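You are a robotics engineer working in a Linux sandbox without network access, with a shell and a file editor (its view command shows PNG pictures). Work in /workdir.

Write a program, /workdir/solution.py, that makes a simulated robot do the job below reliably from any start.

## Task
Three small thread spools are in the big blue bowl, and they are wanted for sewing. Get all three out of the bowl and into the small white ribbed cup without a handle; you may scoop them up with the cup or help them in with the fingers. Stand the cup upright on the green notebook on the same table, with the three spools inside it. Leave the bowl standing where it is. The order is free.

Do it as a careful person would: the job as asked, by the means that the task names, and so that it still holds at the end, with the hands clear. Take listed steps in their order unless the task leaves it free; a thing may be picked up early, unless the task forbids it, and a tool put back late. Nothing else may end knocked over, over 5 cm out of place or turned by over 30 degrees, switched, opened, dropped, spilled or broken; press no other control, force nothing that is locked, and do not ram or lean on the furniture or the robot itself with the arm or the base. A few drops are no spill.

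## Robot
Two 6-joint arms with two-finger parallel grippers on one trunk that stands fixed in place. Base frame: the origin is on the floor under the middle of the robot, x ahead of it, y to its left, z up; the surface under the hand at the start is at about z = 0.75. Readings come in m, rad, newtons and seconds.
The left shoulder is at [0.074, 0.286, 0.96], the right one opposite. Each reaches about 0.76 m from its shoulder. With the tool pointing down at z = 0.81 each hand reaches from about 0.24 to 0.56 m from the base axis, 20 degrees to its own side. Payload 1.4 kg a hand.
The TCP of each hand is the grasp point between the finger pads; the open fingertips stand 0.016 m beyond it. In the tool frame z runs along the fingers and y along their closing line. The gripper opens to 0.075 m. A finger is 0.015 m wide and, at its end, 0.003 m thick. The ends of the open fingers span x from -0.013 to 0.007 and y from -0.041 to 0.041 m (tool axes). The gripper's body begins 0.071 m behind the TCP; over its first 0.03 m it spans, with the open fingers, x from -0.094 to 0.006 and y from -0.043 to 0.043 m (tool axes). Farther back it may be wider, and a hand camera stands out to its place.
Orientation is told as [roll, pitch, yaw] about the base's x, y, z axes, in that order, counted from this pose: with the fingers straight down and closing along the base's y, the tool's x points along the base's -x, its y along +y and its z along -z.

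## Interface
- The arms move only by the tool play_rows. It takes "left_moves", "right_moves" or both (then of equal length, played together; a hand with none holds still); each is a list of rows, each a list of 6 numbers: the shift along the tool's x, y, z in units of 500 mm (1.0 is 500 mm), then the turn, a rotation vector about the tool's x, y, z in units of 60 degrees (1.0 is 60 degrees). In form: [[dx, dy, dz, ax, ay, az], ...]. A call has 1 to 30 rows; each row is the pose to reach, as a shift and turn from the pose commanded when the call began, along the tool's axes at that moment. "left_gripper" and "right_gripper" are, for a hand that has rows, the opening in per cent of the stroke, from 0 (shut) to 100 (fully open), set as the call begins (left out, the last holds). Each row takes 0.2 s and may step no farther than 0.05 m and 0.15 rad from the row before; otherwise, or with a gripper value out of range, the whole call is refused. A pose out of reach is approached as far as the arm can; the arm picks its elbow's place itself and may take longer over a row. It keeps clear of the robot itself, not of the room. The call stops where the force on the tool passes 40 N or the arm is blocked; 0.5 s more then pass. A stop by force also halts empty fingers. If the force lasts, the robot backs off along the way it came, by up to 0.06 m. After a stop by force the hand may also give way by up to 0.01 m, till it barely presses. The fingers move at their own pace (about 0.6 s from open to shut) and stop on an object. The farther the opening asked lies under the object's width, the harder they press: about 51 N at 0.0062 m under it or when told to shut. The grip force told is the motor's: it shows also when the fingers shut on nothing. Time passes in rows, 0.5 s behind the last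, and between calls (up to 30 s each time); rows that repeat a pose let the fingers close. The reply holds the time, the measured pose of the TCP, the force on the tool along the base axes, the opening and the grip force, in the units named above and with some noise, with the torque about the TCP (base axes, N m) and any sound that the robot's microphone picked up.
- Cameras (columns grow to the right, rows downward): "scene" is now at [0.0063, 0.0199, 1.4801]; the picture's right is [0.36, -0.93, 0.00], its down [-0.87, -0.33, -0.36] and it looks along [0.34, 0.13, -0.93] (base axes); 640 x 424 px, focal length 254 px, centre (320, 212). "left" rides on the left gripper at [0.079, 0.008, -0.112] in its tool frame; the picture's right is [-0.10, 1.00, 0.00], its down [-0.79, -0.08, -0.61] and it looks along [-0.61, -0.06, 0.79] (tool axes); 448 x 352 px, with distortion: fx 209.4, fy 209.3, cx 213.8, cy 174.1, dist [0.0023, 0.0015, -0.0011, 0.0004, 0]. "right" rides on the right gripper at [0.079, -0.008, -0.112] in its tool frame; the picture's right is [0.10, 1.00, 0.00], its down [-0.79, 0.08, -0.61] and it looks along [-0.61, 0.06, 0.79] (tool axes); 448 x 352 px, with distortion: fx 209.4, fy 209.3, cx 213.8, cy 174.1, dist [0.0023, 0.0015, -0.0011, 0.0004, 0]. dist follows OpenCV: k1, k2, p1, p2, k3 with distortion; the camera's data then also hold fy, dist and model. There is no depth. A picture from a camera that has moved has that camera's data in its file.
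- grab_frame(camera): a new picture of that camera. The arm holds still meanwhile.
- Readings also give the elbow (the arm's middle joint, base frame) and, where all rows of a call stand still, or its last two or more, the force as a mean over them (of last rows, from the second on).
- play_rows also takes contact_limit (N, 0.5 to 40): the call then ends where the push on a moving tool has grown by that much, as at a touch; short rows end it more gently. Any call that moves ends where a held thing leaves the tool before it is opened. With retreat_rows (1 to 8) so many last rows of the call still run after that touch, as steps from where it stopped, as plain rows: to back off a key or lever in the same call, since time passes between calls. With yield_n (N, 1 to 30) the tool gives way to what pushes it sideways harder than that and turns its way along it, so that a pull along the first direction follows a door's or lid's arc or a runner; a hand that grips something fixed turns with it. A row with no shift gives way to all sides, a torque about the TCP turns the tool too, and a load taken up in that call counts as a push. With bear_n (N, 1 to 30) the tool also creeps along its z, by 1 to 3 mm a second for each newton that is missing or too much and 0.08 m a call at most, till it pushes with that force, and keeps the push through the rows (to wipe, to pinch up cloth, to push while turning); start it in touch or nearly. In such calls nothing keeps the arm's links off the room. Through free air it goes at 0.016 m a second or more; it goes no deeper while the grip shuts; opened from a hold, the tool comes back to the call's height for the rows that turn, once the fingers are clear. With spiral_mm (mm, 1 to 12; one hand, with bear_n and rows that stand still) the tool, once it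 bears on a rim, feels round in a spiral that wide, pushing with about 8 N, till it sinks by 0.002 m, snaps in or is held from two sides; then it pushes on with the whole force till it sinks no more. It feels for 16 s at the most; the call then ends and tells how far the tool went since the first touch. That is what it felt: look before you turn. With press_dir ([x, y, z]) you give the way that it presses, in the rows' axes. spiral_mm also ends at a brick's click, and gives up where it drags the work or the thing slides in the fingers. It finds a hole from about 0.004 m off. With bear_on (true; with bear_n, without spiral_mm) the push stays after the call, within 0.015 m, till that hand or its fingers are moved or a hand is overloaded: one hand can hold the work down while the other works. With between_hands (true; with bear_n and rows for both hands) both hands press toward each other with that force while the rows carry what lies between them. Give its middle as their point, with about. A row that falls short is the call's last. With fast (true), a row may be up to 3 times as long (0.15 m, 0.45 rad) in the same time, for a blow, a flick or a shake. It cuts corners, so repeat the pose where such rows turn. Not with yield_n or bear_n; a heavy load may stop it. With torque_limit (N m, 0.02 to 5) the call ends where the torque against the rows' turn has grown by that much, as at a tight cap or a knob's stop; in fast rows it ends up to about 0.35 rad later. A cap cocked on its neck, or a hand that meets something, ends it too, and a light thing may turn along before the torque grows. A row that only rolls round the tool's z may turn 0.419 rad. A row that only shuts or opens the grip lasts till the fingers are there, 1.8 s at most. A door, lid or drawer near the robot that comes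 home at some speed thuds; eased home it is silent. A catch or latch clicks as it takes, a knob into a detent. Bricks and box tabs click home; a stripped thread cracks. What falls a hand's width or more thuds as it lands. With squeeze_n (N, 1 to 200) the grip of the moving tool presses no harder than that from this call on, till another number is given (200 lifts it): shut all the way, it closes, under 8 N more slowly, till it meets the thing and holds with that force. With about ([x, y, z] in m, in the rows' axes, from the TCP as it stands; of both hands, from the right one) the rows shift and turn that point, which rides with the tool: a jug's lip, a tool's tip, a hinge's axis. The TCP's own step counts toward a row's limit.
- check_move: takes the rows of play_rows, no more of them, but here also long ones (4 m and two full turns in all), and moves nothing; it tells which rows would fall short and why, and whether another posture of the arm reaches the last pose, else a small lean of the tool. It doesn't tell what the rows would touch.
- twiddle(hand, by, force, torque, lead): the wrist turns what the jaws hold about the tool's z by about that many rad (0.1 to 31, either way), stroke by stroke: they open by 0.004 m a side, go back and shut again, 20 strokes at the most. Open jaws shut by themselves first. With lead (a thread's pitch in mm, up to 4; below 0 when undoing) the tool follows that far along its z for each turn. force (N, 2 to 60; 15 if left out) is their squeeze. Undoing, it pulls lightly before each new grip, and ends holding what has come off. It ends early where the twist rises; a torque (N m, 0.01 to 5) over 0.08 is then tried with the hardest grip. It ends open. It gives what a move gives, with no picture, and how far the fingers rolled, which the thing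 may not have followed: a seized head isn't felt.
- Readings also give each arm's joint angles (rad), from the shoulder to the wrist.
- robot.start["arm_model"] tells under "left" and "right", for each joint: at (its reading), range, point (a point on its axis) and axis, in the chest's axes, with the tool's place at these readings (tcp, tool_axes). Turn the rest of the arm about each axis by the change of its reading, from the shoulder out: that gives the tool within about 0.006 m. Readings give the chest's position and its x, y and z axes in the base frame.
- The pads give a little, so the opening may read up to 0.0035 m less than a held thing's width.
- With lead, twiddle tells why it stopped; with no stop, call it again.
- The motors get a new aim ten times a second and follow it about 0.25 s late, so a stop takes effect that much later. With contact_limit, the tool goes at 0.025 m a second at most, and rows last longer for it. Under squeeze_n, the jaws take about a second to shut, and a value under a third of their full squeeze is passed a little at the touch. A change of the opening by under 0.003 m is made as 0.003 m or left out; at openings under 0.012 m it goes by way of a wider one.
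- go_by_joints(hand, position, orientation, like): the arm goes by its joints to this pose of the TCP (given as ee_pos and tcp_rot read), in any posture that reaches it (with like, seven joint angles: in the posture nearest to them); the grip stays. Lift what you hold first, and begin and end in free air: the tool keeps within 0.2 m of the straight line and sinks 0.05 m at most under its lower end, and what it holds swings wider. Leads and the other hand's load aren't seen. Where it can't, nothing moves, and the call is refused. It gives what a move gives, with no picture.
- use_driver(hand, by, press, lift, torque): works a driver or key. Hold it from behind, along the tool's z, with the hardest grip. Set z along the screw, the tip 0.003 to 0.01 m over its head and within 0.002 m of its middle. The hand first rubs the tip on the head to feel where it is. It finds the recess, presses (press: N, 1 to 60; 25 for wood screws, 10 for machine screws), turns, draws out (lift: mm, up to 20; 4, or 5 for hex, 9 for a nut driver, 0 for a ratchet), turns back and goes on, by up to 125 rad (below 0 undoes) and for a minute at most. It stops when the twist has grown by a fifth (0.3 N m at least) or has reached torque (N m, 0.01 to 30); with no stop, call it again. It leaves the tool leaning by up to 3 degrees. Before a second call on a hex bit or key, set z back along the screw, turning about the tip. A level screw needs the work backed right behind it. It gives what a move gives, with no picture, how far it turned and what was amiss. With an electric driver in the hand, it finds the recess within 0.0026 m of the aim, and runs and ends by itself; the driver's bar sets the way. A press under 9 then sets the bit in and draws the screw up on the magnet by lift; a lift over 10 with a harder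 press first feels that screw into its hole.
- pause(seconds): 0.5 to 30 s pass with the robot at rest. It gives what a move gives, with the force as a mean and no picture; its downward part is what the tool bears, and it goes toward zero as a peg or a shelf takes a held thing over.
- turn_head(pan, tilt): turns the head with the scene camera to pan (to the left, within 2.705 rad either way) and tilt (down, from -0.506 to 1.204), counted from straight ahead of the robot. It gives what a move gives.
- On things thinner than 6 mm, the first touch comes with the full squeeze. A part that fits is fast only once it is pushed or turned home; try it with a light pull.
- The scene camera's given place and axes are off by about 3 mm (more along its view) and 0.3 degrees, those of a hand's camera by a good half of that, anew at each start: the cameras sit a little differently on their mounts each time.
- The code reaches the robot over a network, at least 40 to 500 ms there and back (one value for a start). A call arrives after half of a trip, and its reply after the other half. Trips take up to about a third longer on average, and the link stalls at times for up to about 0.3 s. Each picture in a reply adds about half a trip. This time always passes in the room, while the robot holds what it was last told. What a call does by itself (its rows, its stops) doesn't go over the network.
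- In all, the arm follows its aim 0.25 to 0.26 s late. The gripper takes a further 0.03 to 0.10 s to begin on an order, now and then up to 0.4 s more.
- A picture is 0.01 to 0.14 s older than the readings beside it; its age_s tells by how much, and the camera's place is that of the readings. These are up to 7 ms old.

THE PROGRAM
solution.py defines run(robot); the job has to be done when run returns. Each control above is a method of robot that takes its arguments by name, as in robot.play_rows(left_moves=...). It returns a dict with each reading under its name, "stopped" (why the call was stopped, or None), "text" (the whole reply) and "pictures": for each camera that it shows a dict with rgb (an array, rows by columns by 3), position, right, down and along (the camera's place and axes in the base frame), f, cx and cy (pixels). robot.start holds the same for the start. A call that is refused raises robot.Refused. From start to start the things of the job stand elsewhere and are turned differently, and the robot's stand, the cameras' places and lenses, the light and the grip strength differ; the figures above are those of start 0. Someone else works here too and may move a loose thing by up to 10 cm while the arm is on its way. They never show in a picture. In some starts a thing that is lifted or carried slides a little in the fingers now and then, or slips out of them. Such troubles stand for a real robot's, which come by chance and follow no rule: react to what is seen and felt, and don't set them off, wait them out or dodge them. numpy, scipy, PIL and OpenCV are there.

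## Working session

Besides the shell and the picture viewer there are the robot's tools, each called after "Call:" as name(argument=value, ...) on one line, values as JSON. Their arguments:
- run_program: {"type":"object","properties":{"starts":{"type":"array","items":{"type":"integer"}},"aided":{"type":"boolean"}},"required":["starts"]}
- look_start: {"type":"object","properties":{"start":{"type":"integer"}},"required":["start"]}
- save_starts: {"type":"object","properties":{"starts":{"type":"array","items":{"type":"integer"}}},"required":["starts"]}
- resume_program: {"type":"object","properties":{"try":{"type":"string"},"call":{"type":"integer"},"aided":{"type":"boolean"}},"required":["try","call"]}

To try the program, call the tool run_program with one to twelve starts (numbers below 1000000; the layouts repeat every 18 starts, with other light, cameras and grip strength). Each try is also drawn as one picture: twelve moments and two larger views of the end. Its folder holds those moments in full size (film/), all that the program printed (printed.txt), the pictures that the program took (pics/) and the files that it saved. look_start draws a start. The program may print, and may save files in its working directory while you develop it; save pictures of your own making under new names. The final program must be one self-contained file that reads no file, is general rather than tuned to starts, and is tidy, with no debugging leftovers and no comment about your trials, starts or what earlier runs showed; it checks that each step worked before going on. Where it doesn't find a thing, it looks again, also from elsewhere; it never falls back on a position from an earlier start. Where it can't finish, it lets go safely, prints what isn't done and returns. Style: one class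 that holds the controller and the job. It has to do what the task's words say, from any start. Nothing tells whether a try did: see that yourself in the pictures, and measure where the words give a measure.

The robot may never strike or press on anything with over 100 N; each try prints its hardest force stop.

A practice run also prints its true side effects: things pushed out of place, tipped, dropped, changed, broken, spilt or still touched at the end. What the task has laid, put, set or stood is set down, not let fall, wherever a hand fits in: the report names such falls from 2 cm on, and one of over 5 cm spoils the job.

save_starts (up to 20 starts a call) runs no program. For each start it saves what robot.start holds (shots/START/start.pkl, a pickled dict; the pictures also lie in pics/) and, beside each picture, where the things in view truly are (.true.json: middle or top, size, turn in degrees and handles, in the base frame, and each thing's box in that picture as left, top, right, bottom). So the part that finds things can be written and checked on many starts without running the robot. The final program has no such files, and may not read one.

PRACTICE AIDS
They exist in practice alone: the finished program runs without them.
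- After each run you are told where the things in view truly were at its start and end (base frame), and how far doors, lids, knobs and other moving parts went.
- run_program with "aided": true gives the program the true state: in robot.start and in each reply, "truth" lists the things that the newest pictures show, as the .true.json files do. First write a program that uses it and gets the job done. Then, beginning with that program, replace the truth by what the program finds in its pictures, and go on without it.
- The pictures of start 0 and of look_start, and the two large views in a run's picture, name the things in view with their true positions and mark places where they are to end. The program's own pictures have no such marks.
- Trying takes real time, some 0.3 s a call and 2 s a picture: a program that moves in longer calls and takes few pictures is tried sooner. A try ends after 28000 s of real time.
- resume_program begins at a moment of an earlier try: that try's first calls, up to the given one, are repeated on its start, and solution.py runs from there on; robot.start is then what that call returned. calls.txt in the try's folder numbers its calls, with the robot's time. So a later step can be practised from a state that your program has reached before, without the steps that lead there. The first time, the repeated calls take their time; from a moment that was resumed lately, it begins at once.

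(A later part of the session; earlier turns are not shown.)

```bash
cd /workdir && ls && cat build.sh && cat src/a_head.py src/b_motion.py
```

```text
build.sh
devlib.py
e1.py
e2.py
ev.py
jl.py
job.py
kin.py
mont.py
ov.py
per0.py
pics
pics.py
replay.py
res.py
runs
shots
show.py
solution.py
src
src_old1
start0
t_held.py
t_rim.py
t_spools.py
t_survey.py
tab.py
tl.py
#!/bin/bash
cd /workdir; cat src/[a-y]_*.py > job.py
if [ "$1" = final ]; then cp job.py solution.py; else cat job.py src/z_dev.py > solution.py; fi
"""Move three thread spools from the blue bowl into the white cup and stand the cup on the notebook.

The head camera maps the table. The empty cup is pinched by its wall and stood close to the bowl,
the spools are set into it one by one, and the filled cup is carried low over the table to the
notebook. Every fine move is measured in the hand camera against the rim of the bowl or the cup,
which also tells how far the hand truly is from where the motors read it.

Lengths are in metres and angles in radians, in the base frame unless a name says otherwise.
"""
import contextlib
import itertools

import cv2
import numpy as np
from scipy.spatial.transform import Rotation

HANDS = ("left", "right")
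UP = np.array([0.0, 0.0, 1.0])
TOOL_DOWN = np.diag([-1.0, 1.0, -1.0])
STROKE = 0.075
PINCH_OPENING = 0.018
PICK_OPENING = 0.041
RELEASE_OPENING = 0.035
HELD_WIDTHS = {"cup": (0.002, 0.014), "spool": (0.019, 0.033)}
MOST_STEPS = 30
FRICTION = np.array([2.5, 10.0, 8.0, 8.0, 4.0, 4.0]) / 1000    # how far each joint trails its command
FINGERTIP = np.array([0.001, 0.0, 0.016])       # between the ends of the fingers, tool frame
PLACE_TILTS = ((-0.4, 0.75), (-0.1, 0.75), (0.3, 0.75))         # ranges to try for standing a spool down
SIGHT = np.array([-0.34, 0.0, 0.94])            # from the hand camera past the fingertips, tool frame
CAMERA_POINT = np.array([0.085, 0.0, -0.12])    # middle of the hand camera's housing, tool frame

TABLE_Z = 0.75
NOTEBOOK_SIZE = np.array([0.155, 0.21])
NOTEBOOK_Z = TABLE_Z + 0.013
# The radii of rim, foot and floor; the heights of rim and floor; the wall's thickness; the distance to
# look from; and the room to leave round a spool.
VESSELS = {
    "bowl": {"radius": 0.075, "foot": 0.061, "inner": 0.059, "height": 0.063, "floor": 0.004, "wall": 0.004,
             "look": 0.22, "spacing": 0.012},
    "cup": {"radius": 0.045, "foot": 0.042, "inner": 0.038, "height": 0.046, "floor": 0.0075, "wall": 0.007,
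            "look": 0.195, "spacing": 0.0035},
}
CUP, BOWL = VESSELS["cup"], VESSELS["bowl"]
SPOOL_COUNT = 3
LYING = np.pi / 2
SPOOL_RADIUS = 0.014
SPOOL_HALF = 0.0215
THREAD_RADIUS = 0.0123
HOLE_RADIUS = 0.0029
# Points on a spool, as rows of place along its axis, radius and angle from its front. The edges are
# the hole, the near end, both ends of the thread, the far end and, last, the thread's two sides.
SPOOL_SIDES = 14
SPOOL_EDGES = np.hstack([np.broadcast_arrays(*part) for part in (
    (SPOOL_HALF, HOLE_RADIUS, np.arange(8) * np.pi / 4 + 0.39),
    (0.0208, SPOOL_RADIUS, np.pi + np.linspace(-1.6, 1.6, 12)),
    (0.0173, SPOOL_RADIUS, np.linspace(-1.3, 1.3, 10)),
    (-0.0146, THREAD_RADIUS, np.linspace(-1.2, 1.2, 9)),
    (-0.021, SPOOL_RADIUS, np.linspace(-1.3, 1.3, 9)),
    (np.tile(np.linspace(-0.012, 0.01, 7), 2), THREAD_RADIUS, np.repeat([1.48, -1.48], 7)))])
SPOOL_FACE = np.hstack([np.broadcast_arrays(SPOOL_HALF, radius, np.arange(count) * 2 * np.pi / count)
                        for radius, count in ((0.001, 4), (0.0065, 8), (0.0105, 8))])

TABLE_CELL = 0.004                              # the table map: cell size, corner and cells in x, y
TABLE_CORNER = np.array([0.16, -0.8])
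TABLE_CELLS = (200, 400)


def other_hand(hand):
    return HANDS[1 - HANDS.index(hand)]


def turn(vector):
    """The rotation matrix of a rotation vector."""
    return cv2.Rodrigues(np.asarray(vector, float))[0]


def turn_vector(matrix):
    """The rotation vector of a rotation matrix."""
    return Rotation.from_matrix(matrix).as_rotvec()


def norm(vectors):
    return np.linalg.norm(vectors, axis=-1)


def unit(vectors):
    return vectors / (norm(vectors)[..., None] + 1e-12)


def turn_between(source, goal):
    """The smallest rotation that takes one unit vector to another."""
    axis = np.cross(source, goal)
    return turn(unit(axis) * np.arctan2(norm(axis), source @ goal))


def heading(angle):
    """Level unit vectors at these angles from the base's x."""
    return np.stack([np.cos(angle), np.sin(angle), np.zeros_like(angle, float)], -1)


def bearing(vector):
    return np.arctan2(vector[..., 1], vector[..., 0])


def wrap(angle):
    return (angle + np.pi) % (2 * np.pi) - np.pi


def at_height(point, z):
    return np.array([point[0], point[1], z])


def tool_axes(yaw, tilt):
    """Tool axes with the jaws closing level and the fingers leaning by tilt from down toward yaw."""
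    return turn(yaw * UP) @ turn([0.0, -tilt, 0.0]) @ TOOL_DOWN


def subdivide(start, poses, step, angle):
    """The poses, with more between them so that none is over a step or an angle from the one before."""
    path = [start]
    for position, axes in poses:
        last, last_axes = path[-1]
        swing = turn_vector(axes @ last_axes.T)
        count = int(max(1, np.ceil(norm(position - last) / step), np.ceil(norm(swing) / angle)))
        path += [(last + (position - last) * k / count, turn(swing * k / count) @ last_axes)
                 for k in range(1, count + 1)]
    return path[1:]


def ring(radius, count):
    """Points and tangents of a level circle about the origin."""
    spokes = heading(np.arange(count) * 2 * np.pi / count)
    return radius * spokes, np.cross(UP, spokes)


def lattice(centre, span, step, rises=(0.0,)):
    """Points in a disc about centre, repeated at each of the rises."""
    ticks = np.arange(-round(span / step), round(span / step) + 1) * step
    offsets = np.stack(np.meshgrid(ticks, ticks, rises), -1).reshape(-1, 3)
    return centre + offsets[norm(offsets[:, :2]) <= span + 1e-9]


def tilted(centres, angles=(0.0,)):
    """Rows of each centre followed by each pair of the angles."""
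    pairs = np.array(list(itertools.product(angles, angles)))
    return np.hstack([np.repeat(centres, len(pairs), axis=0), np.tile(pairs, (len(centres), 1))])


def peaks(points, scores, apart, count):
    """Indices of the best scoring points that keep a distance from each other."""
    scores, found = np.array(scores, float), []
    while len(found) < count and np.isfinite(scores).any():
        found.append(int(np.argmax(scores)))
        scores[norm(points - points[found[-1]]) < apart] = -np.inf
    return found


def blur(image, sigma):
    return cv2.GaussianBlur(np.ascontiguousarray(image), (0, 0), sigma)


def opened(mask, size):
    """A mask without its parts that are thinner than size."""
    return cv2.morphologyEx(mask.astype(np.uint8), cv2.MORPH_OPEN, np.ones((size, size), np.uint8))


def hull_mask(pixels, shape):
    """A mask of the convex hull of pixels."""
    return cv2.fillConvexPoly(np.zeros(shape, np.uint8), cv2.convexHull(np.round(pixels).astype(np.int32)), 1)


def project(view, points):
    """Pixel coordinates of points."""
    local = (np.asarray(points) - view["origin"]) @ view["axes"]
    return local[..., :2] / np.maximum(local[..., 2:], 1e-3) * view["focal"] + view["centre"]


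def project_edges(view, points, tangents):
    """Pixels of edge points and their normals, which point out of a circle seen from above."""
    pixels = project(view, points)
    along = project(view, points + 1e-4 * tangents) - pixels
    return pixels, unit(np.stack([-along[..., 1], along[..., 0]], -1))


def sample(image, pixels):
    """Interpolated values of a float image, NaN outside it."""
    flat = np.clip(pixels, -9, 9999).reshape(-1, 2).astype(np.float32)
    padded = np.vstack([flat, np.zeros((-len(flat) % 1024, 2), np.float32)]).reshape(-1, 1024, 2)
    values = cv2.remap(image, padded, None, cv2.INTER_LINEAR, borderValue=(np.nan,) * 4)
    return values.reshape((-1,) + image.shape[2:])[:len(flat)].reshape(pixels.shape[:-1] + image.shape[2:])


def fit_outline(view, image, outline, guess, spread, windows=(6, 4, 2.5, 2.5), faint=2.0):
    """Fit the parameters of outline(parameters) -> (points, tangents) to the edges of an image.

    In a grey image an edge has to get darker along its normal; in a colour image any change counts.
    The parameters are held to the guess within spread. Returns them, and for each point of the
    outline whether it lies on an edge.
    """
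    guess, spread = np.array(guess, float), np.array(spread, float)
    fitted = guess.copy()
    for window in windows:
        pixels, normals = project_edges(view, *outline(fitted))
        steps = np.arange(-window, window + 0.01, 0.25)
        probes = pixels[:, None] + steps[:, None] * normals[:, None]
        half = 0.75 * normals[:, None]
        drop = np.nan_to_num(sample(image, probes - half) - sample(image, probes + half)) / 1.5
        if image.ndim == 3:
            drop = norm(drop) / np.sqrt(3)
        rows = np.arange(len(pixels))
        best = np.argmax(drop * (1 - 0.5 * (steps / window) ** 2), axis=1)
        for _ in range(3):
            near = np.clip(best[:, None] + [-1, 0, 1], 0, len(steps) - 1)
            best = near[rows, np.argmax(drop[rows[:, None], near], axis=1)]
        strength, edges = drop[rows, best], probes[rows, best]
        found = (strength > faint) & (best > 0) & (best < len(steps) - 1)

        def misses(parameters):
            return np.sum((project(view, outline(parameters)[0]) - edges) * normals, axis=1)

        for _ in range(3):
            miss = misses(fitted)
            slope = np.column_stack([misses(fitted + d) - miss for d in 1e-5 * np.eye(len(guess))]) / 1e-5
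            weight = found * np.clip(strength / (4 * faint), 0, 1) / (1 + (4 * miss / window) ** 2) ** 2
            stiffness = slope.T @ (weight[:, None] * slope) + np.diag(spread ** -2)
            pull = slope.T @ (weight * miss) + (fitted - guess) / spread ** 2
            fitted = fitted - np.linalg.solve(stiffness, pull)
    return fitted, found & (np.abs(misses(fitted)) < 1.0)


class SpoolJob:
    """The controller of both arms, what they have seen of the table, and the job's steps.

    A pose is a pair of the TCP's position and the tool's axes. A spool is a pair of its centre and
    its axis. A vessel is known by the centre of its rim.
    """

    def __init__(self, robot):
        self.robot = robot
        self.readings = dict(robot.start)
        self.chains = {hand: self.read_chain(hand) for hand in HANDS}
        self.aim = {hand: self.read_pose(hand) for hand in HANDS}   # the commanded poses
        self.shift = {hand: np.zeros(3) for hand in HANDS}      # true less read position
        self.lean = {hand: np.zeros(3) for hand in HANDS}       # true less read turn, with the arm straight ahead
        self.cameras = {}                                       # each hand camera's place in the tool frame
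        self.mounts = {hand: [] for hand in HANDS}              # measured errors of the camera's place
        self.parked = {hand: False for hand in HANDS}
        self.rims = {"bowl": None, "cup": None}
        self.notebook = None                                    # centre and angle of the short side
        self.table = None                                       # the maps made from the head camera's view
        self.first_table = None
        self.hand = "right"                                     # the hand at work; the other is parked
        self.load = None                                        # the kind of thing that it holds
        self.held = None                                        # its centre and axis in the tool frame
        self.contents = {"bowl": [], "cup": []}                 # the spools seen, from the rim's centre
        self.stowed = 0                                         # spools that were let go in the cup
        self.tried = []                                         # poses that were gone for
        self.setbacks = 0

    # ------------------------------------------------------------------ the arms' geometry

    def read_chain(self, hand):
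        model = self.readings["arm_model"][hand]
        chest = np.array(self.readings["chest position"])
        real = [i for i, (low, high) in enumerate(model["range"]) if high > low]
        chain = {key: np.array(model[key], float)[real] for key in ("at", "range", "point", "axis")}
        chain["real"] = real
        chain["point"] += chest
        chain["tcp"] = chest + model["tcp"]
        chain["tool"] = Rotation.from_matrix(np.transpose(model["tool_axes"])).as_matrix()
        return chain

    def forward(self, hand, joints):
        """The pose at these joint angles, and its Jacobian."""
        chain = self.chains[hand]
        axes, origin, hinges, points = np.eye(3), np.zeros(3), [], []
        for axis, point, angle in zip(chain["axis"], chain["point"], joints - chain["at"]):
            hinges.append(axes @ axis)
            points.append(axes @ point + origin)
            axes = axes @ turn(axis * angle)
            origin = points[-1] - axes @ point
        position = axes @ chain["tcp"] + origin
        jacobian = np.hstack([np.cross(hinges, position - np.array(points)), hinges]).T
        return position, axes @ chain["tool"], jacobian

    def solve(self, hand, pose, joints, margin=0.02):
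        """The joint angles near these that come closest to a pose, and whether they reach it."""
        low, high = (self.chains[hand]["range"] + [margin, -margin]).T
        low[2] = 0.35 + 2 * margin
        scale = np.array([1.0, 1.0, 1.0, 0.2, 0.2, 0.2])
        for _ in range(20):
            position, axes, jacobian = self.forward(hand, joints)
            error = scale * np.r_[pose[0] - position, cv2.Rodrigues(pose[1] @ axes.T)[0].ravel()]
            if norm(error) < 5e-5:
                break
            jacobian = scale[:, None] * jacobian
            step = jacobian.T @ np.linalg.solve(jacobian @ jacobian.T + 1e-4 * np.eye(6), error)
            joints = np.clip(joints + step / max(1.0, np.abs(step).max() / 0.5), low, high)
        return joints, norm(error) < 1e-3

    def reaches(self, hand, position, axes):
        """Whether the arm gets to a pose with its elbow bent and its joints off their ends."""
        swing = self.azimuth(hand, position) * self.chains[hand]["axis"][0, 2]
        return self.solve(hand, (position, axes), np.array([swing, 0.7, 1.6, 0.6, np.pi / 2, 0.0]), 0.12)[1]

    def shoulder(self, hand):
        return self.chains[hand]["point"][0]

    def azimuth(self, hand, point):
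        return bearing(point - self.shoulder(hand))

    def distance(self, hand, point):
        return norm((point - self.shoulder(hand))[..., :2])

    def easy_tilt(self, hand, point, least=0.2):
        """How far the fingers lean outward to work at a point without stretching the arm."""
        return float(np.clip((self.distance(hand, point) - 0.425) / 0.255, least, 0.85))

    # ------------------------------------------------------------------ moving

    def read_pose(self, hand):
        axes = Rotation.from_euler("xyz", self.readings[f"{hand}_tcp_rot"]).as_matrix() @ TOOL_DOWN
        return np.array(self.readings[f"{hand}_ee_pos"]), axes

    def pose(self, hand):
        """The best estimate of the tool's true pose."""
        position, axes = self.read_pose(hand)
        return position + self.shift[hand], self.lean_at(hand, position) @ axes

    def lean_at(self, hand, position):
        """The turn from the tool's read axes to its true ones, which goes round with the arm."""
        return turn(turn(self.azimuth(hand, position) * UP) @ self.lean[hand])

    def width(self, hand):
        return self.readings[f"{hand}_gripper_width"]

    def holds(self, hand, kind):
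        return HELD_WIDTHS[kind][0] < self.width(hand) < HELD_WIDTHS[kind][1]

    def joints(self, hand):
        """The joint angles that go with the read pose."""
        measured = np.array(self.readings[f"{hand}_joint angles"])[self.chains[hand]["real"]]
        return self.solve(hand, self.read_pose(hand), measured)[0]

    def play(self, hand, aims, opening=None):
        """Command the hand through these poses, and raise a setback if it is stopped or loses its load."""
        aims = subdivide(self.aim[hand], aims, 0.049, 0.145)
        for first in range(0, len(aims), 30):
            batch, (start, start_axes) = aims[first:first + 30], self.aim[hand]
            rows = [np.r_[(position - start) @ start_axes / 0.5,
                          turn_vector(start_axes.T @ axes) / (np.pi / 3)].tolist()
                    for position, axes in batch]
            order = {f"{hand}_moves": rows}
            if opening is not None:
                order[f"{hand}_gripper"] = float(np.clip(100 * opening / STROKE, 0, 100))
            self.readings.update(self.robot.play_rows(**order))
            self.parked[hand] = False
            self.aim[hand] = self.read_pose(hand) if self.readings["stopped"] else batch[-1]
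            if self.readings["stopped"]:
                raise RuntimeError(f"the {hand} hand was stopped ({self.readings['stopped']})")
            if self.load and not self.holds(hand, self.load):
                raise RuntimeError(f"the {self.load} has left the fingers")

    def move(self, hand, poses, step=0.03, opening=None):
        """Go through these true poses in rows of a step's length.

        Each joint is told to go as much farther as its friction holds it back. That lead is
        bounded, which also bounds the push on whatever the hand meets.
        """
        joints = self.joints(hand)
        lead, aims = self.solve(hand, self.aim[hand], joints)[0] - joints, []
        for position, axes in subdivide(self.pose(hand), poses, step, 4 * max(step, 0.015)):
            goal = self.solve(hand, (position - self.shift[hand], self.lean_at(hand, position).T @ axes), joints)[0]
            way = np.sign(goal - joints) * (np.abs(goal - joints) > 0.0012)
            lead = np.where(way != 0, way * np.clip(way * lead, FRICTION, 3.5 * FRICTION),
                            np.clip(lead, -FRICTION, FRICTION))
            joints = np.where(way != 0, goal, joints)
            aims.append(self.forward(hand, joints + lead)[:2])
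        self.play(hand, aims, opening)

    def settle(self, hand, position, axes, within=0.001, tries=3):
        """Go slowly to a pose close by and work off the error. Returns what is left of the way."""
        for _ in range(tries):
            self.move(hand, [(position, axes)], 0.012)
            error = position - self.pose(hand)[0]
            if norm(error[:2]) < within and abs(error[2]) < 1.5 * within:
                break
        return error

    def lower(self, hand, position, axes):
        """Go down to a pose in short steps, but stop on whatever is met. Returns the height that is left."""
        top = self.pose(hand)[0][2]
        for z in np.linspace(top, position[2], 2 + int(abs(top - position[2]) / 0.015))[1:]:
            if self.settle(hand, at_height(position, z), axes, 0.0015, 2)[2] < -0.004:
                break
        return self.pose(hand)[0][2] - position[2]

    def set_jaws(self, hand, opening):
        self.move(hand, [self.pose(hand)] * 3, opening=opening)

    def grip(self, hand, kind, thing):
        """Shut the jaws on a thing, given by its centre and axis."""
        self.set_jaws(hand, 0.0)
        if not self.holds(hand, kind):
            raise RuntimeError(f"the fingers did not get hold of the {kind}")
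        position, axes = self.pose(hand)
        self.load, self.held = kind, ((thing[0] - position) @ axes, thing[1] @ axes)

    def let_go(self, hand):
        """Open shut jaws just enough, and rise straight up out of whatever the fingers are in."""
        self.load = None
        if self.readings[f"{hand}_finger_force"] > 3:
            self.set_jaws(hand, PINCH_OPENING if self.width(hand) < 0.014 else self.width(hand) + 0.0085)
        position, axes = self.pose(hand)
        if position[2] < TABLE_Z + 0.1:
            self.move(hand, [(position + 0.055 * UP, axes)], 0.014)

    def travel(self, hand, position, axes, opening=None):
        """Take the empty hand to a pose over the top of what stands on the table."""
        self.park(other_hand(hand))
        self.hand = hand
        self.move(hand, self.arch(hand, position, axes) + [(position, axes)], 0.04, opening)

    def arch(self, hand, position, axes):
        """Poses that lead up, round the shoulder and down again to a pose."""
        start, start_axes = self.pose(hand)
        far = norm((position - start)[:2]) > 0.2
        height = TABLE_Z + (0.2 if far else 0.105)
        ends = [self.drawn_in(hand, at_height(end, max(end[2], height)), end_axes)
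                for end, end_axes in ((start, start_axes), (position, axes))]
        if start[2] >= height - 0.01:
            ends[0] = start
        yaws = [self.azimuth(hand, end) + wrap(bearing(a[:, 1]) - np.pi / 2 - self.azimuth(hand, end))
                for end, a in zip(ends, (start_axes, axes))]
        first, last = (turn(-yaw * UP) @ a for yaw, a in zip(yaws, (start_axes, axes)))
        poses = [(at_height(start, max(start[2], TABLE_Z + 0.095)), start_axes)]
        for part in np.linspace(0, 1, 4 if far else 3):
            upright = turn(part * turn_vector(last @ first.T)) @ first
            between = turn((yaws[0] + part * (yaws[1] - yaws[0])) * UP) @ upright
            poses.append((self.drawn_in(hand, ends[0] + part * (ends[1] - ends[0]), between), between))
        poses.append((position, axes))
        return [pose for pose, before in zip(poses, [(start, start_axes)] + poses)
                if norm(pose[0] - before[0]) > 0.004 or not np.allclose(pose[1], before[1], atol=0.02)] or poses[-1:]

    def drawn_in(self, hand, position, axes):
        """The position, drawn toward the shoulder as far as is needed to reach it."""
        inward = -heading(self.azimuth(hand, position))
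        for back in np.arange(0, 0.16, 0.015):
            if self.reaches(hand, position + back * inward, axes):
                return position + back * inward
        return position

    def park(self, hand):
        """Swing the empty hand out of the head camera's view and of the other arm's way."""
        if not self.parked[hand]:
            yaw = np.sign(self.shoulder(hand)[1]) * 0.95
            position = at_height(self.shoulder(hand) + 0.27 * heading(yaw), TABLE_Z + 0.24)
            self.move(hand, self.arch(hand, position, tool_axes(yaw, 0.0)), 0.045)
            self.parked[hand] = True
```

```bash
cd /workdir && cat src/c_vision.py
```

```text
    # ------------------------------------------------------------------ cameras

    def make_view(self, picture):
        """A pinhole view from a picture, placed where its camera is read to be."""
        focal = np.array([picture["f"], picture.get("fy", picture["f"])], float)
        centre = np.array([picture["cx"], picture["cy"]], float)
        rgb = np.ascontiguousarray(picture["rgb"])
        if picture.get("dist") is not None:
            matrix = np.array([[focal[0], 0, centre[0]], [0, focal[1], centre[1]], [0, 0, 1]])
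            maps = cv2.initUndistortRectifyMap(matrix, np.array(picture["dist"], float), None, matrix,
                                               rgb.shape[1::-1], cv2.CV_32FC1)
            rgb = cv2.remap(rgb, *maps, cv2.INTER_CUBIC, borderMode=cv2.BORDER_REPLICATE)
        axes = np.column_stack([picture["right"], picture["down"], picture["along"]])
        return {"origin": np.array(picture["position"], float), "axes": Rotation.from_matrix(axes).as_matrix(),
                "focal": focal, "centre": centre, "rgb": blur(rgb.astype(np.float32), 0.7)}

    def head_view(self):
        return self.make_view(self.robot.grab_frame(camera="scene")["pictures"]["scene"])

    def hand_view(self, hand, picture=None):
        """A view of the hand's camera, placed by the best estimate of the tool's pose."""
        view = self.make_view(picture or self.robot.grab_frame(camera=hand)["pictures"][hand])
        if hand not in self.cameras:
            position, axes = self.read_pose(hand)
            self.cameras[hand] = {"origin": (view["origin"] - position) @ axes, "axes": axes.T @ view["axes"]}
        if self.width(hand) > 0.04:
            self.measure_mount(hand, {**view, **self.cameras[hand]})
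        self.place_view(hand, view)
        return view

    def place_view(self, hand, view):
        (position, axes), camera = self.pose(hand), self.cameras[hand]
        error = np.median(self.mounts[hand], axis=0) if self.mounts[hand] else 0.0
        view["origin"], view["axes"] = position + axes @ (camera["origin"] - error), axes @ camera["axes"]

    def measure_mount(self, hand, view):
        """Find the open fingertips in a view in the tool frame, to learn where the camera truly sits."""
        half, rise = self.width(hand) / 2, np.linspace(0.002, 0.018, 12)
        points, tangents = [], []
        for side in (1, -1):
            outer = np.column_stack([0.0056 + 0 * rise, side * (half + 0.0029 + 0.185 * rise), 0.016 - rise])
            inner = np.column_stack([-0.0044 - 0.87 * rise, side * (half + 0 * rise), 0.016 - rise])
            points += [outer, inner, [[0.0056, side * (half + 0.0015), 0.016]] * 3]
            tangents += [side * np.gradient(outer, axis=0), -side * np.gradient(inner, axis=0), [[0, 1, 0]] * 3]
        points, tangents = np.vstack(points), unit(np.vstack(tangents))
        error, on_edge = fit_outline(view, view["rgb"].max(axis=2), lambda x: (points + x, tangents),
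                                     np.zeros(3), [0.003] * 3, (8, 5, 3, 2.5))
        if on_edge.mean() > 0.85:
            self.mounts[hand].append(error)

    # ------------------------------------------------------------------ finding the bowl and the cup

    def silhouette(self, view, kind, rims, count):
        """The edges of vessels: the rim, and the outline, which is the foot wherever the wall faces the camera.

        Each of the rims is its centre, followed by its small turns about the base's x and y.
        """
        vessel, turns = VESSELS[kind], np.concatenate([rims[..., 3:], 0 * rims[..., :1]], axis=-1)
        frames = Rotation.from_rotvec(-turns).as_matrix()
        spokes, tangents = (vectors @ frames for vectors in ring(1.0, count))
        rim = rims[..., None, :3] + vessel["radius"] * spokes
        down = (vessel["foot"] - vessel["radius"]) * spokes - vessel["height"] * frames[..., 2:, :]
        facing = np.sum((view["origin"] - rim) * np.cross(down, tangents), axis=-1) > 0
        return np.concatenate([rim, rim + facing[..., None] * down], -2), np.concatenate([tangents, tangents], -2)

    def blueness(self, view):
        """An image in which both vessels stand out from the table and the notebook at any exposure."""
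        red, green, blue = np.moveaxis(view["rgb"], -1, 0)
        return blue - 0.7 * np.maximum(red, green)

    def rim_scores(self, view, kind, rims, grain):
        """How well a vessel's edges would fit at each of the rims, to within a grain of pixels."""
        image = blur(self.blueness(view), grain)
        slope = np.dstack([cv2.Sobel(image, -1, 1, 0, scale=0.125), cv2.Sobel(image, -1, 0, 1, scale=0.125)])
        slope /= norm(slope)[..., None] + 2.6 / grain
        pixels, normals = project_edges(view, *self.silhouette(view, kind, rims, 24))
        fall = -np.nan_to_num(np.sum(sample(slope, pixels) * normals, axis=-1))
        return np.mean(np.maximum(fall, 0) ** 3, axis=1)

    def has_colour(self, view, kind, rim):
        """Whether the inside of a vessel at this place is light blue for the bowl, white for the cup."""
        colours = sample(view["rgb"], project(view, lattice(rim, 0.92 * VESSELS[kind]["radius"], 0.004)))
        colours = colours[np.isfinite(colours[:, 0])]
        if len(colours) < 30:
            return False
        red, green, blue = colours.T
        if kind == "bowl":
            return np.mean((blue > 1.06 * red) & (green > 0.98 * red) & (green > 0.65 * blue)) > 0.25
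        return np.mean((blue > 0.72 * red) & (blue < 1.15 * red) & (green < 1.12 * red) & (red > 110)) > 0.3

    def rim_fits(self, view, kind, rims, spread):
        """The centres and axes of the vessels that fit near these rims, best first."""
        grain = max(1.3, 0.0018 * view["focal"][0] / norm(rims[:, :3].mean(axis=0) - view["origin"]))
        scores, image, fits = self.rim_scores(view, kind, rims, grain), self.blueness(view), []
        for index in peaks(rims * [1, 1, 1, 0.15, 0.15], scores, 0.012, 8):
            if scores[index] > 0.65 * scores.max():
                x, on_edge = fit_outline(view, image, lambda x: self.silhouette(view, kind, x, 100), rims[index],
                                         spread, (4 * grain, 2.5 * grain, 3, 2.5, 2.5))
                fits.append((on_edge.mean() + 0.02 * (not fits), x[:3], turn([x[3], x[4], 0.0]) @ UP))
        self.support = max(f[0] for f in fits)
        return [fit[1:] for fit in sorted(fits, key=lambda fit: -fit[0]) if fit[0] > 0.38]

    def anchor(self, hand, view, kind):
        """Find a standing vessel in the hand's view, and correct the hand's pose and the view by it."""
        known, position = self.rims[kind], self.pose(hand)[0]
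        rims = np.vstack([tilted(lattice(known, 0.036, 0.004, np.arange(-3, 4) * 0.006), (-0.07, 0.0, 0.07)),
                          tilted(lattice(known, 0.13, 0.005, (-0.01, 0.0, 0.01)))])
        found = next(iter(self.rim_fits(view, kind, rims, [0.02, 0.02, 0.02, 0.05, 0.05])), None)
        if found is None or found[1][2] < np.cos(0.3):
            raise RuntimeError(f"the {kind} is not seen where it was")
        level = turn_between(found[1], UP)
        shift = self.shift[hand] + known - position - level @ (found[0] - position)
        if norm(shift) > 0.033 + 0.003 * self.setbacks:
            raise RuntimeError(f"the {kind} has moved")
        self.shift[hand] = shift
        self.lean[hand] = turn_vector(level @ self.lean_at(hand, position)) @ turn(self.azimuth(hand, position) * UP)
        self.place_view(hand, view)

    # ------------------------------------------------------------------ mapping the table

    def table_points(self, z):
        cells = np.stack(np.meshgrid(*map(np.arange, TABLE_CELLS), indexing="ij"), -1)
        return np.dstack([TABLE_CORNER + TABLE_CELL * cells, np.full(TABLE_CELLS, z)])

    def top_view(self, view, z):
        """For each cell of the table map at a height: its colour, and whether it shows the table or the notebook."""
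        colours = np.nan_to_num(sample(view["rgb"], project(view, self.table_points(z))))
        red, green, blue = np.moveaxis(colours, -1, 0)
        wood = (red > 1.45 * blue) & (red >= 0.98 * green) | (red > 235) & (green > 235)
        return colours, wood, (green > 1.1 * red) & (green > 1.1 * blue) & (green > 70)

    def on_map(self, field, points):
        """A table map's values at these points."""
        cells = (points[..., :2] - TABLE_CORNER) / TABLE_CELL
        return np.nan_to_num(sample(field, cells[..., ::-1]))

    def behind(self, points):
        """The places on the table that points hide from the head camera."""
        eye = self.table["eye"]
        return eye + (points - eye) * (eye[2] - TABLE_Z) / (eye[2] - points[..., 2:])

    def map_table(self, view):
        """Map how far each cell lies inside the table's edge, and which cells show things. False if it is not seen."""
        colours, wood, cover = self.top_view(view, TABLE_Z)
        red = colours[..., 0]
        count, labels, stats, _ = cv2.connectedComponentsWithStats(opened(wood & (red > 0.75 * np.percentile(red, 85)), 5))
        if count < 2 or stats[1:, cv2.CC_STAT_AREA].max() < 5000:
            return False
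        top = labels == 1 + np.argmax(stats[1:, cv2.CC_STAT_AREA])
        inside = TABLE_CELL * cv2.distanceTransform(hull_mask(np.argwhere(top)[:, ::-1], TABLE_CELLS), cv2.DIST_L2, 5)
        things = ~(wood & (red > 0.45 * np.median(red[top]))) & ~cover & (inside > 0.012)
        self.table = {"eye": view["origin"], "colours": colours, "inside": inside, "things": things}
        return True

    def map_room(self):
        """Map the cells that the vessels hide, and how far each cell is from the other things."""
        vessels = np.zeros(TABLE_CELLS, bool)
        for kind, rim in self.rims.items():
            outline = np.vstack([rim + ring(VESSELS[kind]["radius"] + 0.006, 24)[0] - drop * UP
                                 for drop in (0, VESSELS[kind]["height"])])
            vessels |= hull_mask((self.behind(outline)[:, 1::-1] - TABLE_CORNER[::-1]) / TABLE_CELL, TABLE_CELLS) > 0
        things = self.table["things"] & ~vessels & (self.notebook_margin(self.table_points(TABLE_Z)) < -0.02)
        self.table.update(vessels=vessels, free=TABLE_CELL * cv2.distanceTransform(1 - opened(things, 3), cv2.DIST_L2, 5))
        self.first_table = self.first_table or self.table

    def find_notebook(self, view):
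        """The centre and the short side's angle of the green notebook, which may be partly hidden, or None."""
        _, wood, cover = self.top_view(view, NOTEBOOK_Z)
        votes, points = cover.astype(np.float32) - wood, self.table_points(NOTEBOOK_Z)
        offsets, angles = points[:71, :71] - points[35, 35], np.arange(0, np.pi, 0.04)
        masks = (np.clip(0.5 + self.notebook_margin(offsets, (0.0, angle)) / TABLE_CELL, 0, 1) for angle in angles)
        shares = np.array([cv2.filter2D(votes, -1, mask / mask.sum(), borderType=cv2.BORDER_CONSTANT) for mask in masks])
        if shares.max() < 0.3:
            return None
        angle = angles[np.argmax(shares.max(axis=(1, 2)))]
        return points[(shares > shares.max() - 0.005).any(axis=0)].mean(axis=0), angle

    def notebook_margin(self, points, notebook=None):
        """How far points lie inside the notebook's edge; negative outside."""
        centre, angle = notebook or self.notebook
        beyond = np.abs((points - centre) @ turn(angle * UP))[..., :2] - NOTEBOOK_SIZE / 2
        return -norm(np.maximum(beyond, 0)) - np.minimum(beyond.max(axis=-1), 0)

    def ground(self, points):
        """The height of the table or the notebook under points."""
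        return np.where(self.notebook_margin(points) > 0, NOTEBOOK_Z, TABLE_Z)

    def find_vessel(self, view, kind):
        """The rim's centre of a vessel anywhere on the near part of the table, or None."""
        centres = self.table_points(TABLE_Z)[self.table["inside"] > 0.015]
        centres = centres[(centres[:, 0] < 0.78) & (np.abs(centres[:, 1]) < 0.62)]
        centres[:, 2] = self.ground(centres) + VESSELS[kind]["height"]
        if kind == "cup":
            centres = centres[norm((centres - self.rims["bowl"])[:, :2]) > 0.1]
        fits = self.rim_fits(view, kind, tilted(centres), [0.01, 0.01, 1e-4, 1e-4, 1e-4])
        return next((rim for rim, _ in fits if self.has_colour(view, kind, rim)), None)

    def survey(self):
        """Clear the view and map the table, the notebook, the bowl and the cup."""
        for hand in HANDS:
            self.park(hand)
        for pan, tilt in ((0.0, 1.05), (-0.35, 1.15), (0.35, 1.15), (0.0, 0.85)):
            if norm(np.subtract(self.readings["head pan, tilt"], (pan, tilt))) > 0.02:
                self.readings.update(self.robot.turn_head(pan=pan, tilt=tilt))
            view = self.head_view()
            notebook = self.find_notebook(view) if self.map_table(view) else None
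            if notebook is None:
                continue
            self.notebook = notebook
            for kind in ("bowl", "cup"):
                rim = self.find_vessel(view, kind)
                if rim is None:
                    break
                self.rims[kind] = rim
            else:
                return self.map_room()
        raise RuntimeError("the notebook, the bowl and the cup were not all found")

    # ------------------------------------------------------------------ finding spools

    def spool_points(self, view, centres, axes, along, radius, angle):
        """Points on spools, given along the axis toward the camera and round it from the front.

        Returns them with their tangents round the axis, and the axes turned toward the camera.
        """
        sight = view["origin"] - centres
        axes = axes * np.where(np.sum(axes * sight, axis=-1) < 0, -1, 1)[..., None]
        side = unit(np.cross(axes, sight))
        frames = np.stack([np.cross(side, axes), side, axes], -2)
        spokes = heading(angle)
        points = centres[..., None, :] + (radius[:, None] * spokes + along[:, None] * UP) @ frames
        return points, np.cross(UP, spokes) @ frames, axes

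    def spool_outline(self, view, centres, axes):
        """The edges of spools: the near end, the hole in it, the thread and the far end."""
        points, tangents, axes = self.spool_points(view, centres, axes, *SPOOL_EDGES)
        tangents[..., -SPOOL_SIDES:, :] = axes[..., None, :]
        return points, tangents

    def edge_field(self, view):
        """For each pixel: the doubled direction of a sharp edge there, the brightness, and 1 while it is unclaimed."""
        detail = view["rgb"] - blur(view["rgb"], 3.0)
        across, down = (cv2.Sobel(detail, -1, *order, scale=0.125) for order in ((1, 0), (0, 1)))
        xx, xy, yy = (blur(np.mean(product, axis=2), 0.6) for product in (across ** 2, across * down, down ** 2))
        total = xx + yy + 8.0
        return np.dstack([(xx - yy) / total, 2 * xy / total, view["rgb"].mean(axis=2), np.ones_like(total)])

    def spool_scores(self, view, field, centres, axes, kind=None):
        """How well the edges, and a dark hole in the near end, bear out a spool at each pose."""
        points, tangents = self.spool_outline(view, centres, axes)
        pixels, normals = project_edges(view, points, tangents)
        values = np.nan_to_num(sample(field, pixels))
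        agreement = (values[..., 0] * (normals[..., 0] ** 2 - normals[..., 1] ** 2)
                     + values[..., 1] * 2 * normals[..., 0] * normals[..., 1])
        facing = np.abs(np.sum(unit(view["origin"] - centres) * axes, axis=-1))
        along, radius, angle = SPOOL_EDGES
        aside = (SPOOL_HALF - along) * (np.sqrt(1 - facing ** 2) / (facing + 1e-6))[..., None]
        shown = (along > 0.017) | (np.hypot(radius * np.cos(angle) + aside, radius * np.sin(angle)) > 0.016)
        shown &= values[..., 3] > 0.5
        shown[..., :8] &= facing[..., None] > 0.25
        if kind is not None:
            rim, sight = self.rims[kind], view["origin"] - points
            crossing = points + sight * np.maximum((rim[2] - points[..., 2:]) / sight[..., 2:], 0)
            shown &= (norm((crossing - rim)[..., :2]) < VESSELS[kind]["radius"] - 0.005) | (points[..., 2] > rim[2])
        edges = np.sum(agreement * shown, axis=-1) / np.sqrt(len(along) * np.maximum(shown.sum(axis=-1), 25))
        face = np.nan_to_num(sample(field, project(view, self.spool_points(view, centres, axes, *SPOOL_FACE)[0])))
        flange = np.sort(face[..., 4:, 2], axis=-1)
        hole = face[..., 0, 3] * (flange[..., 2] - face[..., :4, 2].mean(axis=-1)) / (flange[..., -2] + 20)
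        return edges + np.clip(2 * hole, -0.03, 0.2) * np.clip(4 * facing - 1.5, 0, 1)

    def fit_spool(self, view, spool, spread, swing):
        """Refine a spool's pose, within a spread of its centre and a swing of its axis."""
        centre, axis = spool

        def outline(x):
            return self.spool_outline(view, x[:3], turn(x[3:]) @ axis)

        x = fit_outline(view, view["rgb"], outline, np.r_[centre, 0, 0, 0], np.r_[spread, swing], (3, 2, 2), 2.5)[0]
        return x[:3], turn(x[3:]) @ axis

    def spool_height(self, axis):
        """How high the centre of a spool with this axis is over what it rests on."""
        return SPOOL_HALF * np.abs(axis[..., 2]) + SPOOL_RADIUS * norm(axis[..., :2])

    def resting_poses(self, floor, span, leans):
        """Centres and axes of spools that rest within a span of a point on a floor, leaning by these angles."""
        centres, axes = [], []
        for lean in leans:
            headings = np.arange(0, np.pi * (1 if lean == LYING else 2), 0.22 / max(np.sin(lean), 0.03))
            for axis in np.sin(lean) * heading(headings) + np.cos(lean) * UP:
                centres.append(lattice(floor + self.spool_height(axis) * UP, span, 0.002 if lean else 0.001))
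                axes.append(np.tile(axis, (len(centres[-1]), 1)))
        return np.vstack(centres), np.vstack(axes)

    def best_spools(self, view, centres, axes, count, kind=None, least=0.5):
        """Up to count spools, apart from each other, that the view shows at some of these poses."""
        field, spools = self.edge_field(view), []
        while len(spools) < count and len(centres):
            scores = np.concatenate([self.spool_scores(view, field, centres[i:i + 3000], axes[i:i + 3000], kind)
                                     for i in range(0, len(centres), 3000)])
            scores -= 0.25 * (np.abs(axes[:, 2] - 0.5) < 0.49)
            best = np.argmax(scores)
            upright = axes[best, 2] == 1
            spool = self.fit_spool(view, (centres[best], axes[best]), [0.002, 0.002, 1e-4 if upright else 0.001],
                                   [1e-4 if upright else 0.1] * 3)
            if max(self.spool_scores(view, field, *spool, kind), scores[best]) < least:
                break
            spools.append(spool)
            claimed = hull_mask(project(view, self.spool_outline(view, *spool)[0]), field.shape[:2])
            field[cv2.dilate(claimed, np.ones((3, 3), np.uint8)) > 0, 3] = 0
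            cores = centres[:, None] + np.array([-0.012, 0, 0.012])[:, None] * axes[:, None]
            left = (self.spool_gap(cores, spool).min(axis=1) > 0.007) & (scores > 0.05)
            centres, axes = centres[left], axes[left]
        return spools

    def spools_in(self, view, kind):
        """The spools in a vessel."""
        vessel = VESSELS[kind]
        floor = self.rims[kind] + (vessel["floor"] - vessel["height"]) * UP
        leans = (0, LYING) if kind == "bowl" else (0, 0.35, 0.7, 1.05, LYING)
        centres, axes = self.resting_poses(floor, vessel["inner"] - 0.008, leans)
        inside = norm((centres - SPOOL_HALF * axes - floor)[:, :2]) < vessel["inner"] - 0.006
        return self.best_spools(view, centres[inside], axes[inside], SPOOL_COUNT, kind)

    def spool_near(self, view, place):
        """A spool in the open near a place, or None."""
        floors = [at_height(place, self.ground(place) + error) for error in (-0.008, 0.0, 0.008)]
        centres, axes = map(np.vstack, zip(*(self.resting_poses(floor, 0.045, (0, LYING)) for floor in floors)))
        outside = np.all([norm((centres - rim)[:, :2]) > VESSELS[kind]["foot"] for kind, rim in self.rims.items()], axis=0)
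        found = self.best_spools(view, centres[outside], axes[outside], 1)
        return found[0] if found else None

    def spool_again(self, view, spool, kind):
        """A resting spool found anew close to where it was; more widely if no vessel has fixed the view."""
        centres = lattice(spool[0], 0.008, 0.001) if kind else lattice(spool[0], 0.025, 0.0015, np.arange(-3, 4) * 0.003)
        found = self.best_spools(view, centres, np.tile(spool[1], (len(centres), 1)), 1, kind, 0.35)
        if not found:
            raise RuntimeError("the spool is not seen where it was")
        return found[0]

    def held_spool(self, hand, view):
        """The spool between the fingers in the tool frame, allowing that it has slid down or swung."""
        (position, axes), held = self.pose(hand), self.held
        pivot = position + axes @ self.over_finger(0.4, 0.012)
        slides, swings = (grid.ravel() for grid in np.meshgrid(np.arange(-4, 21) * 0.001, np.arange(-12, 13) * 0.05))
        turns = Rotation.from_rotvec(swings[:, None] * axes[:, 1])
        centres = pivot + turns.apply(position + axes @ held[0] - pivot) - slides[:, None] * UP
        lines = turns.apply(axes @ held[1])
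        scores = self.spool_scores(view, self.edge_field(view), centres, lines) - 8 * np.abs(slides) - 0.4 * np.abs(swings)
        best = np.argmax(scores)
        if scores[best] < 0.3 or (abs(slides[best]) < 0.0025 and abs(swings[best]) < 0.06):
            return held
        return (centres[best] - position) @ axes, lines[best] @ axes
```

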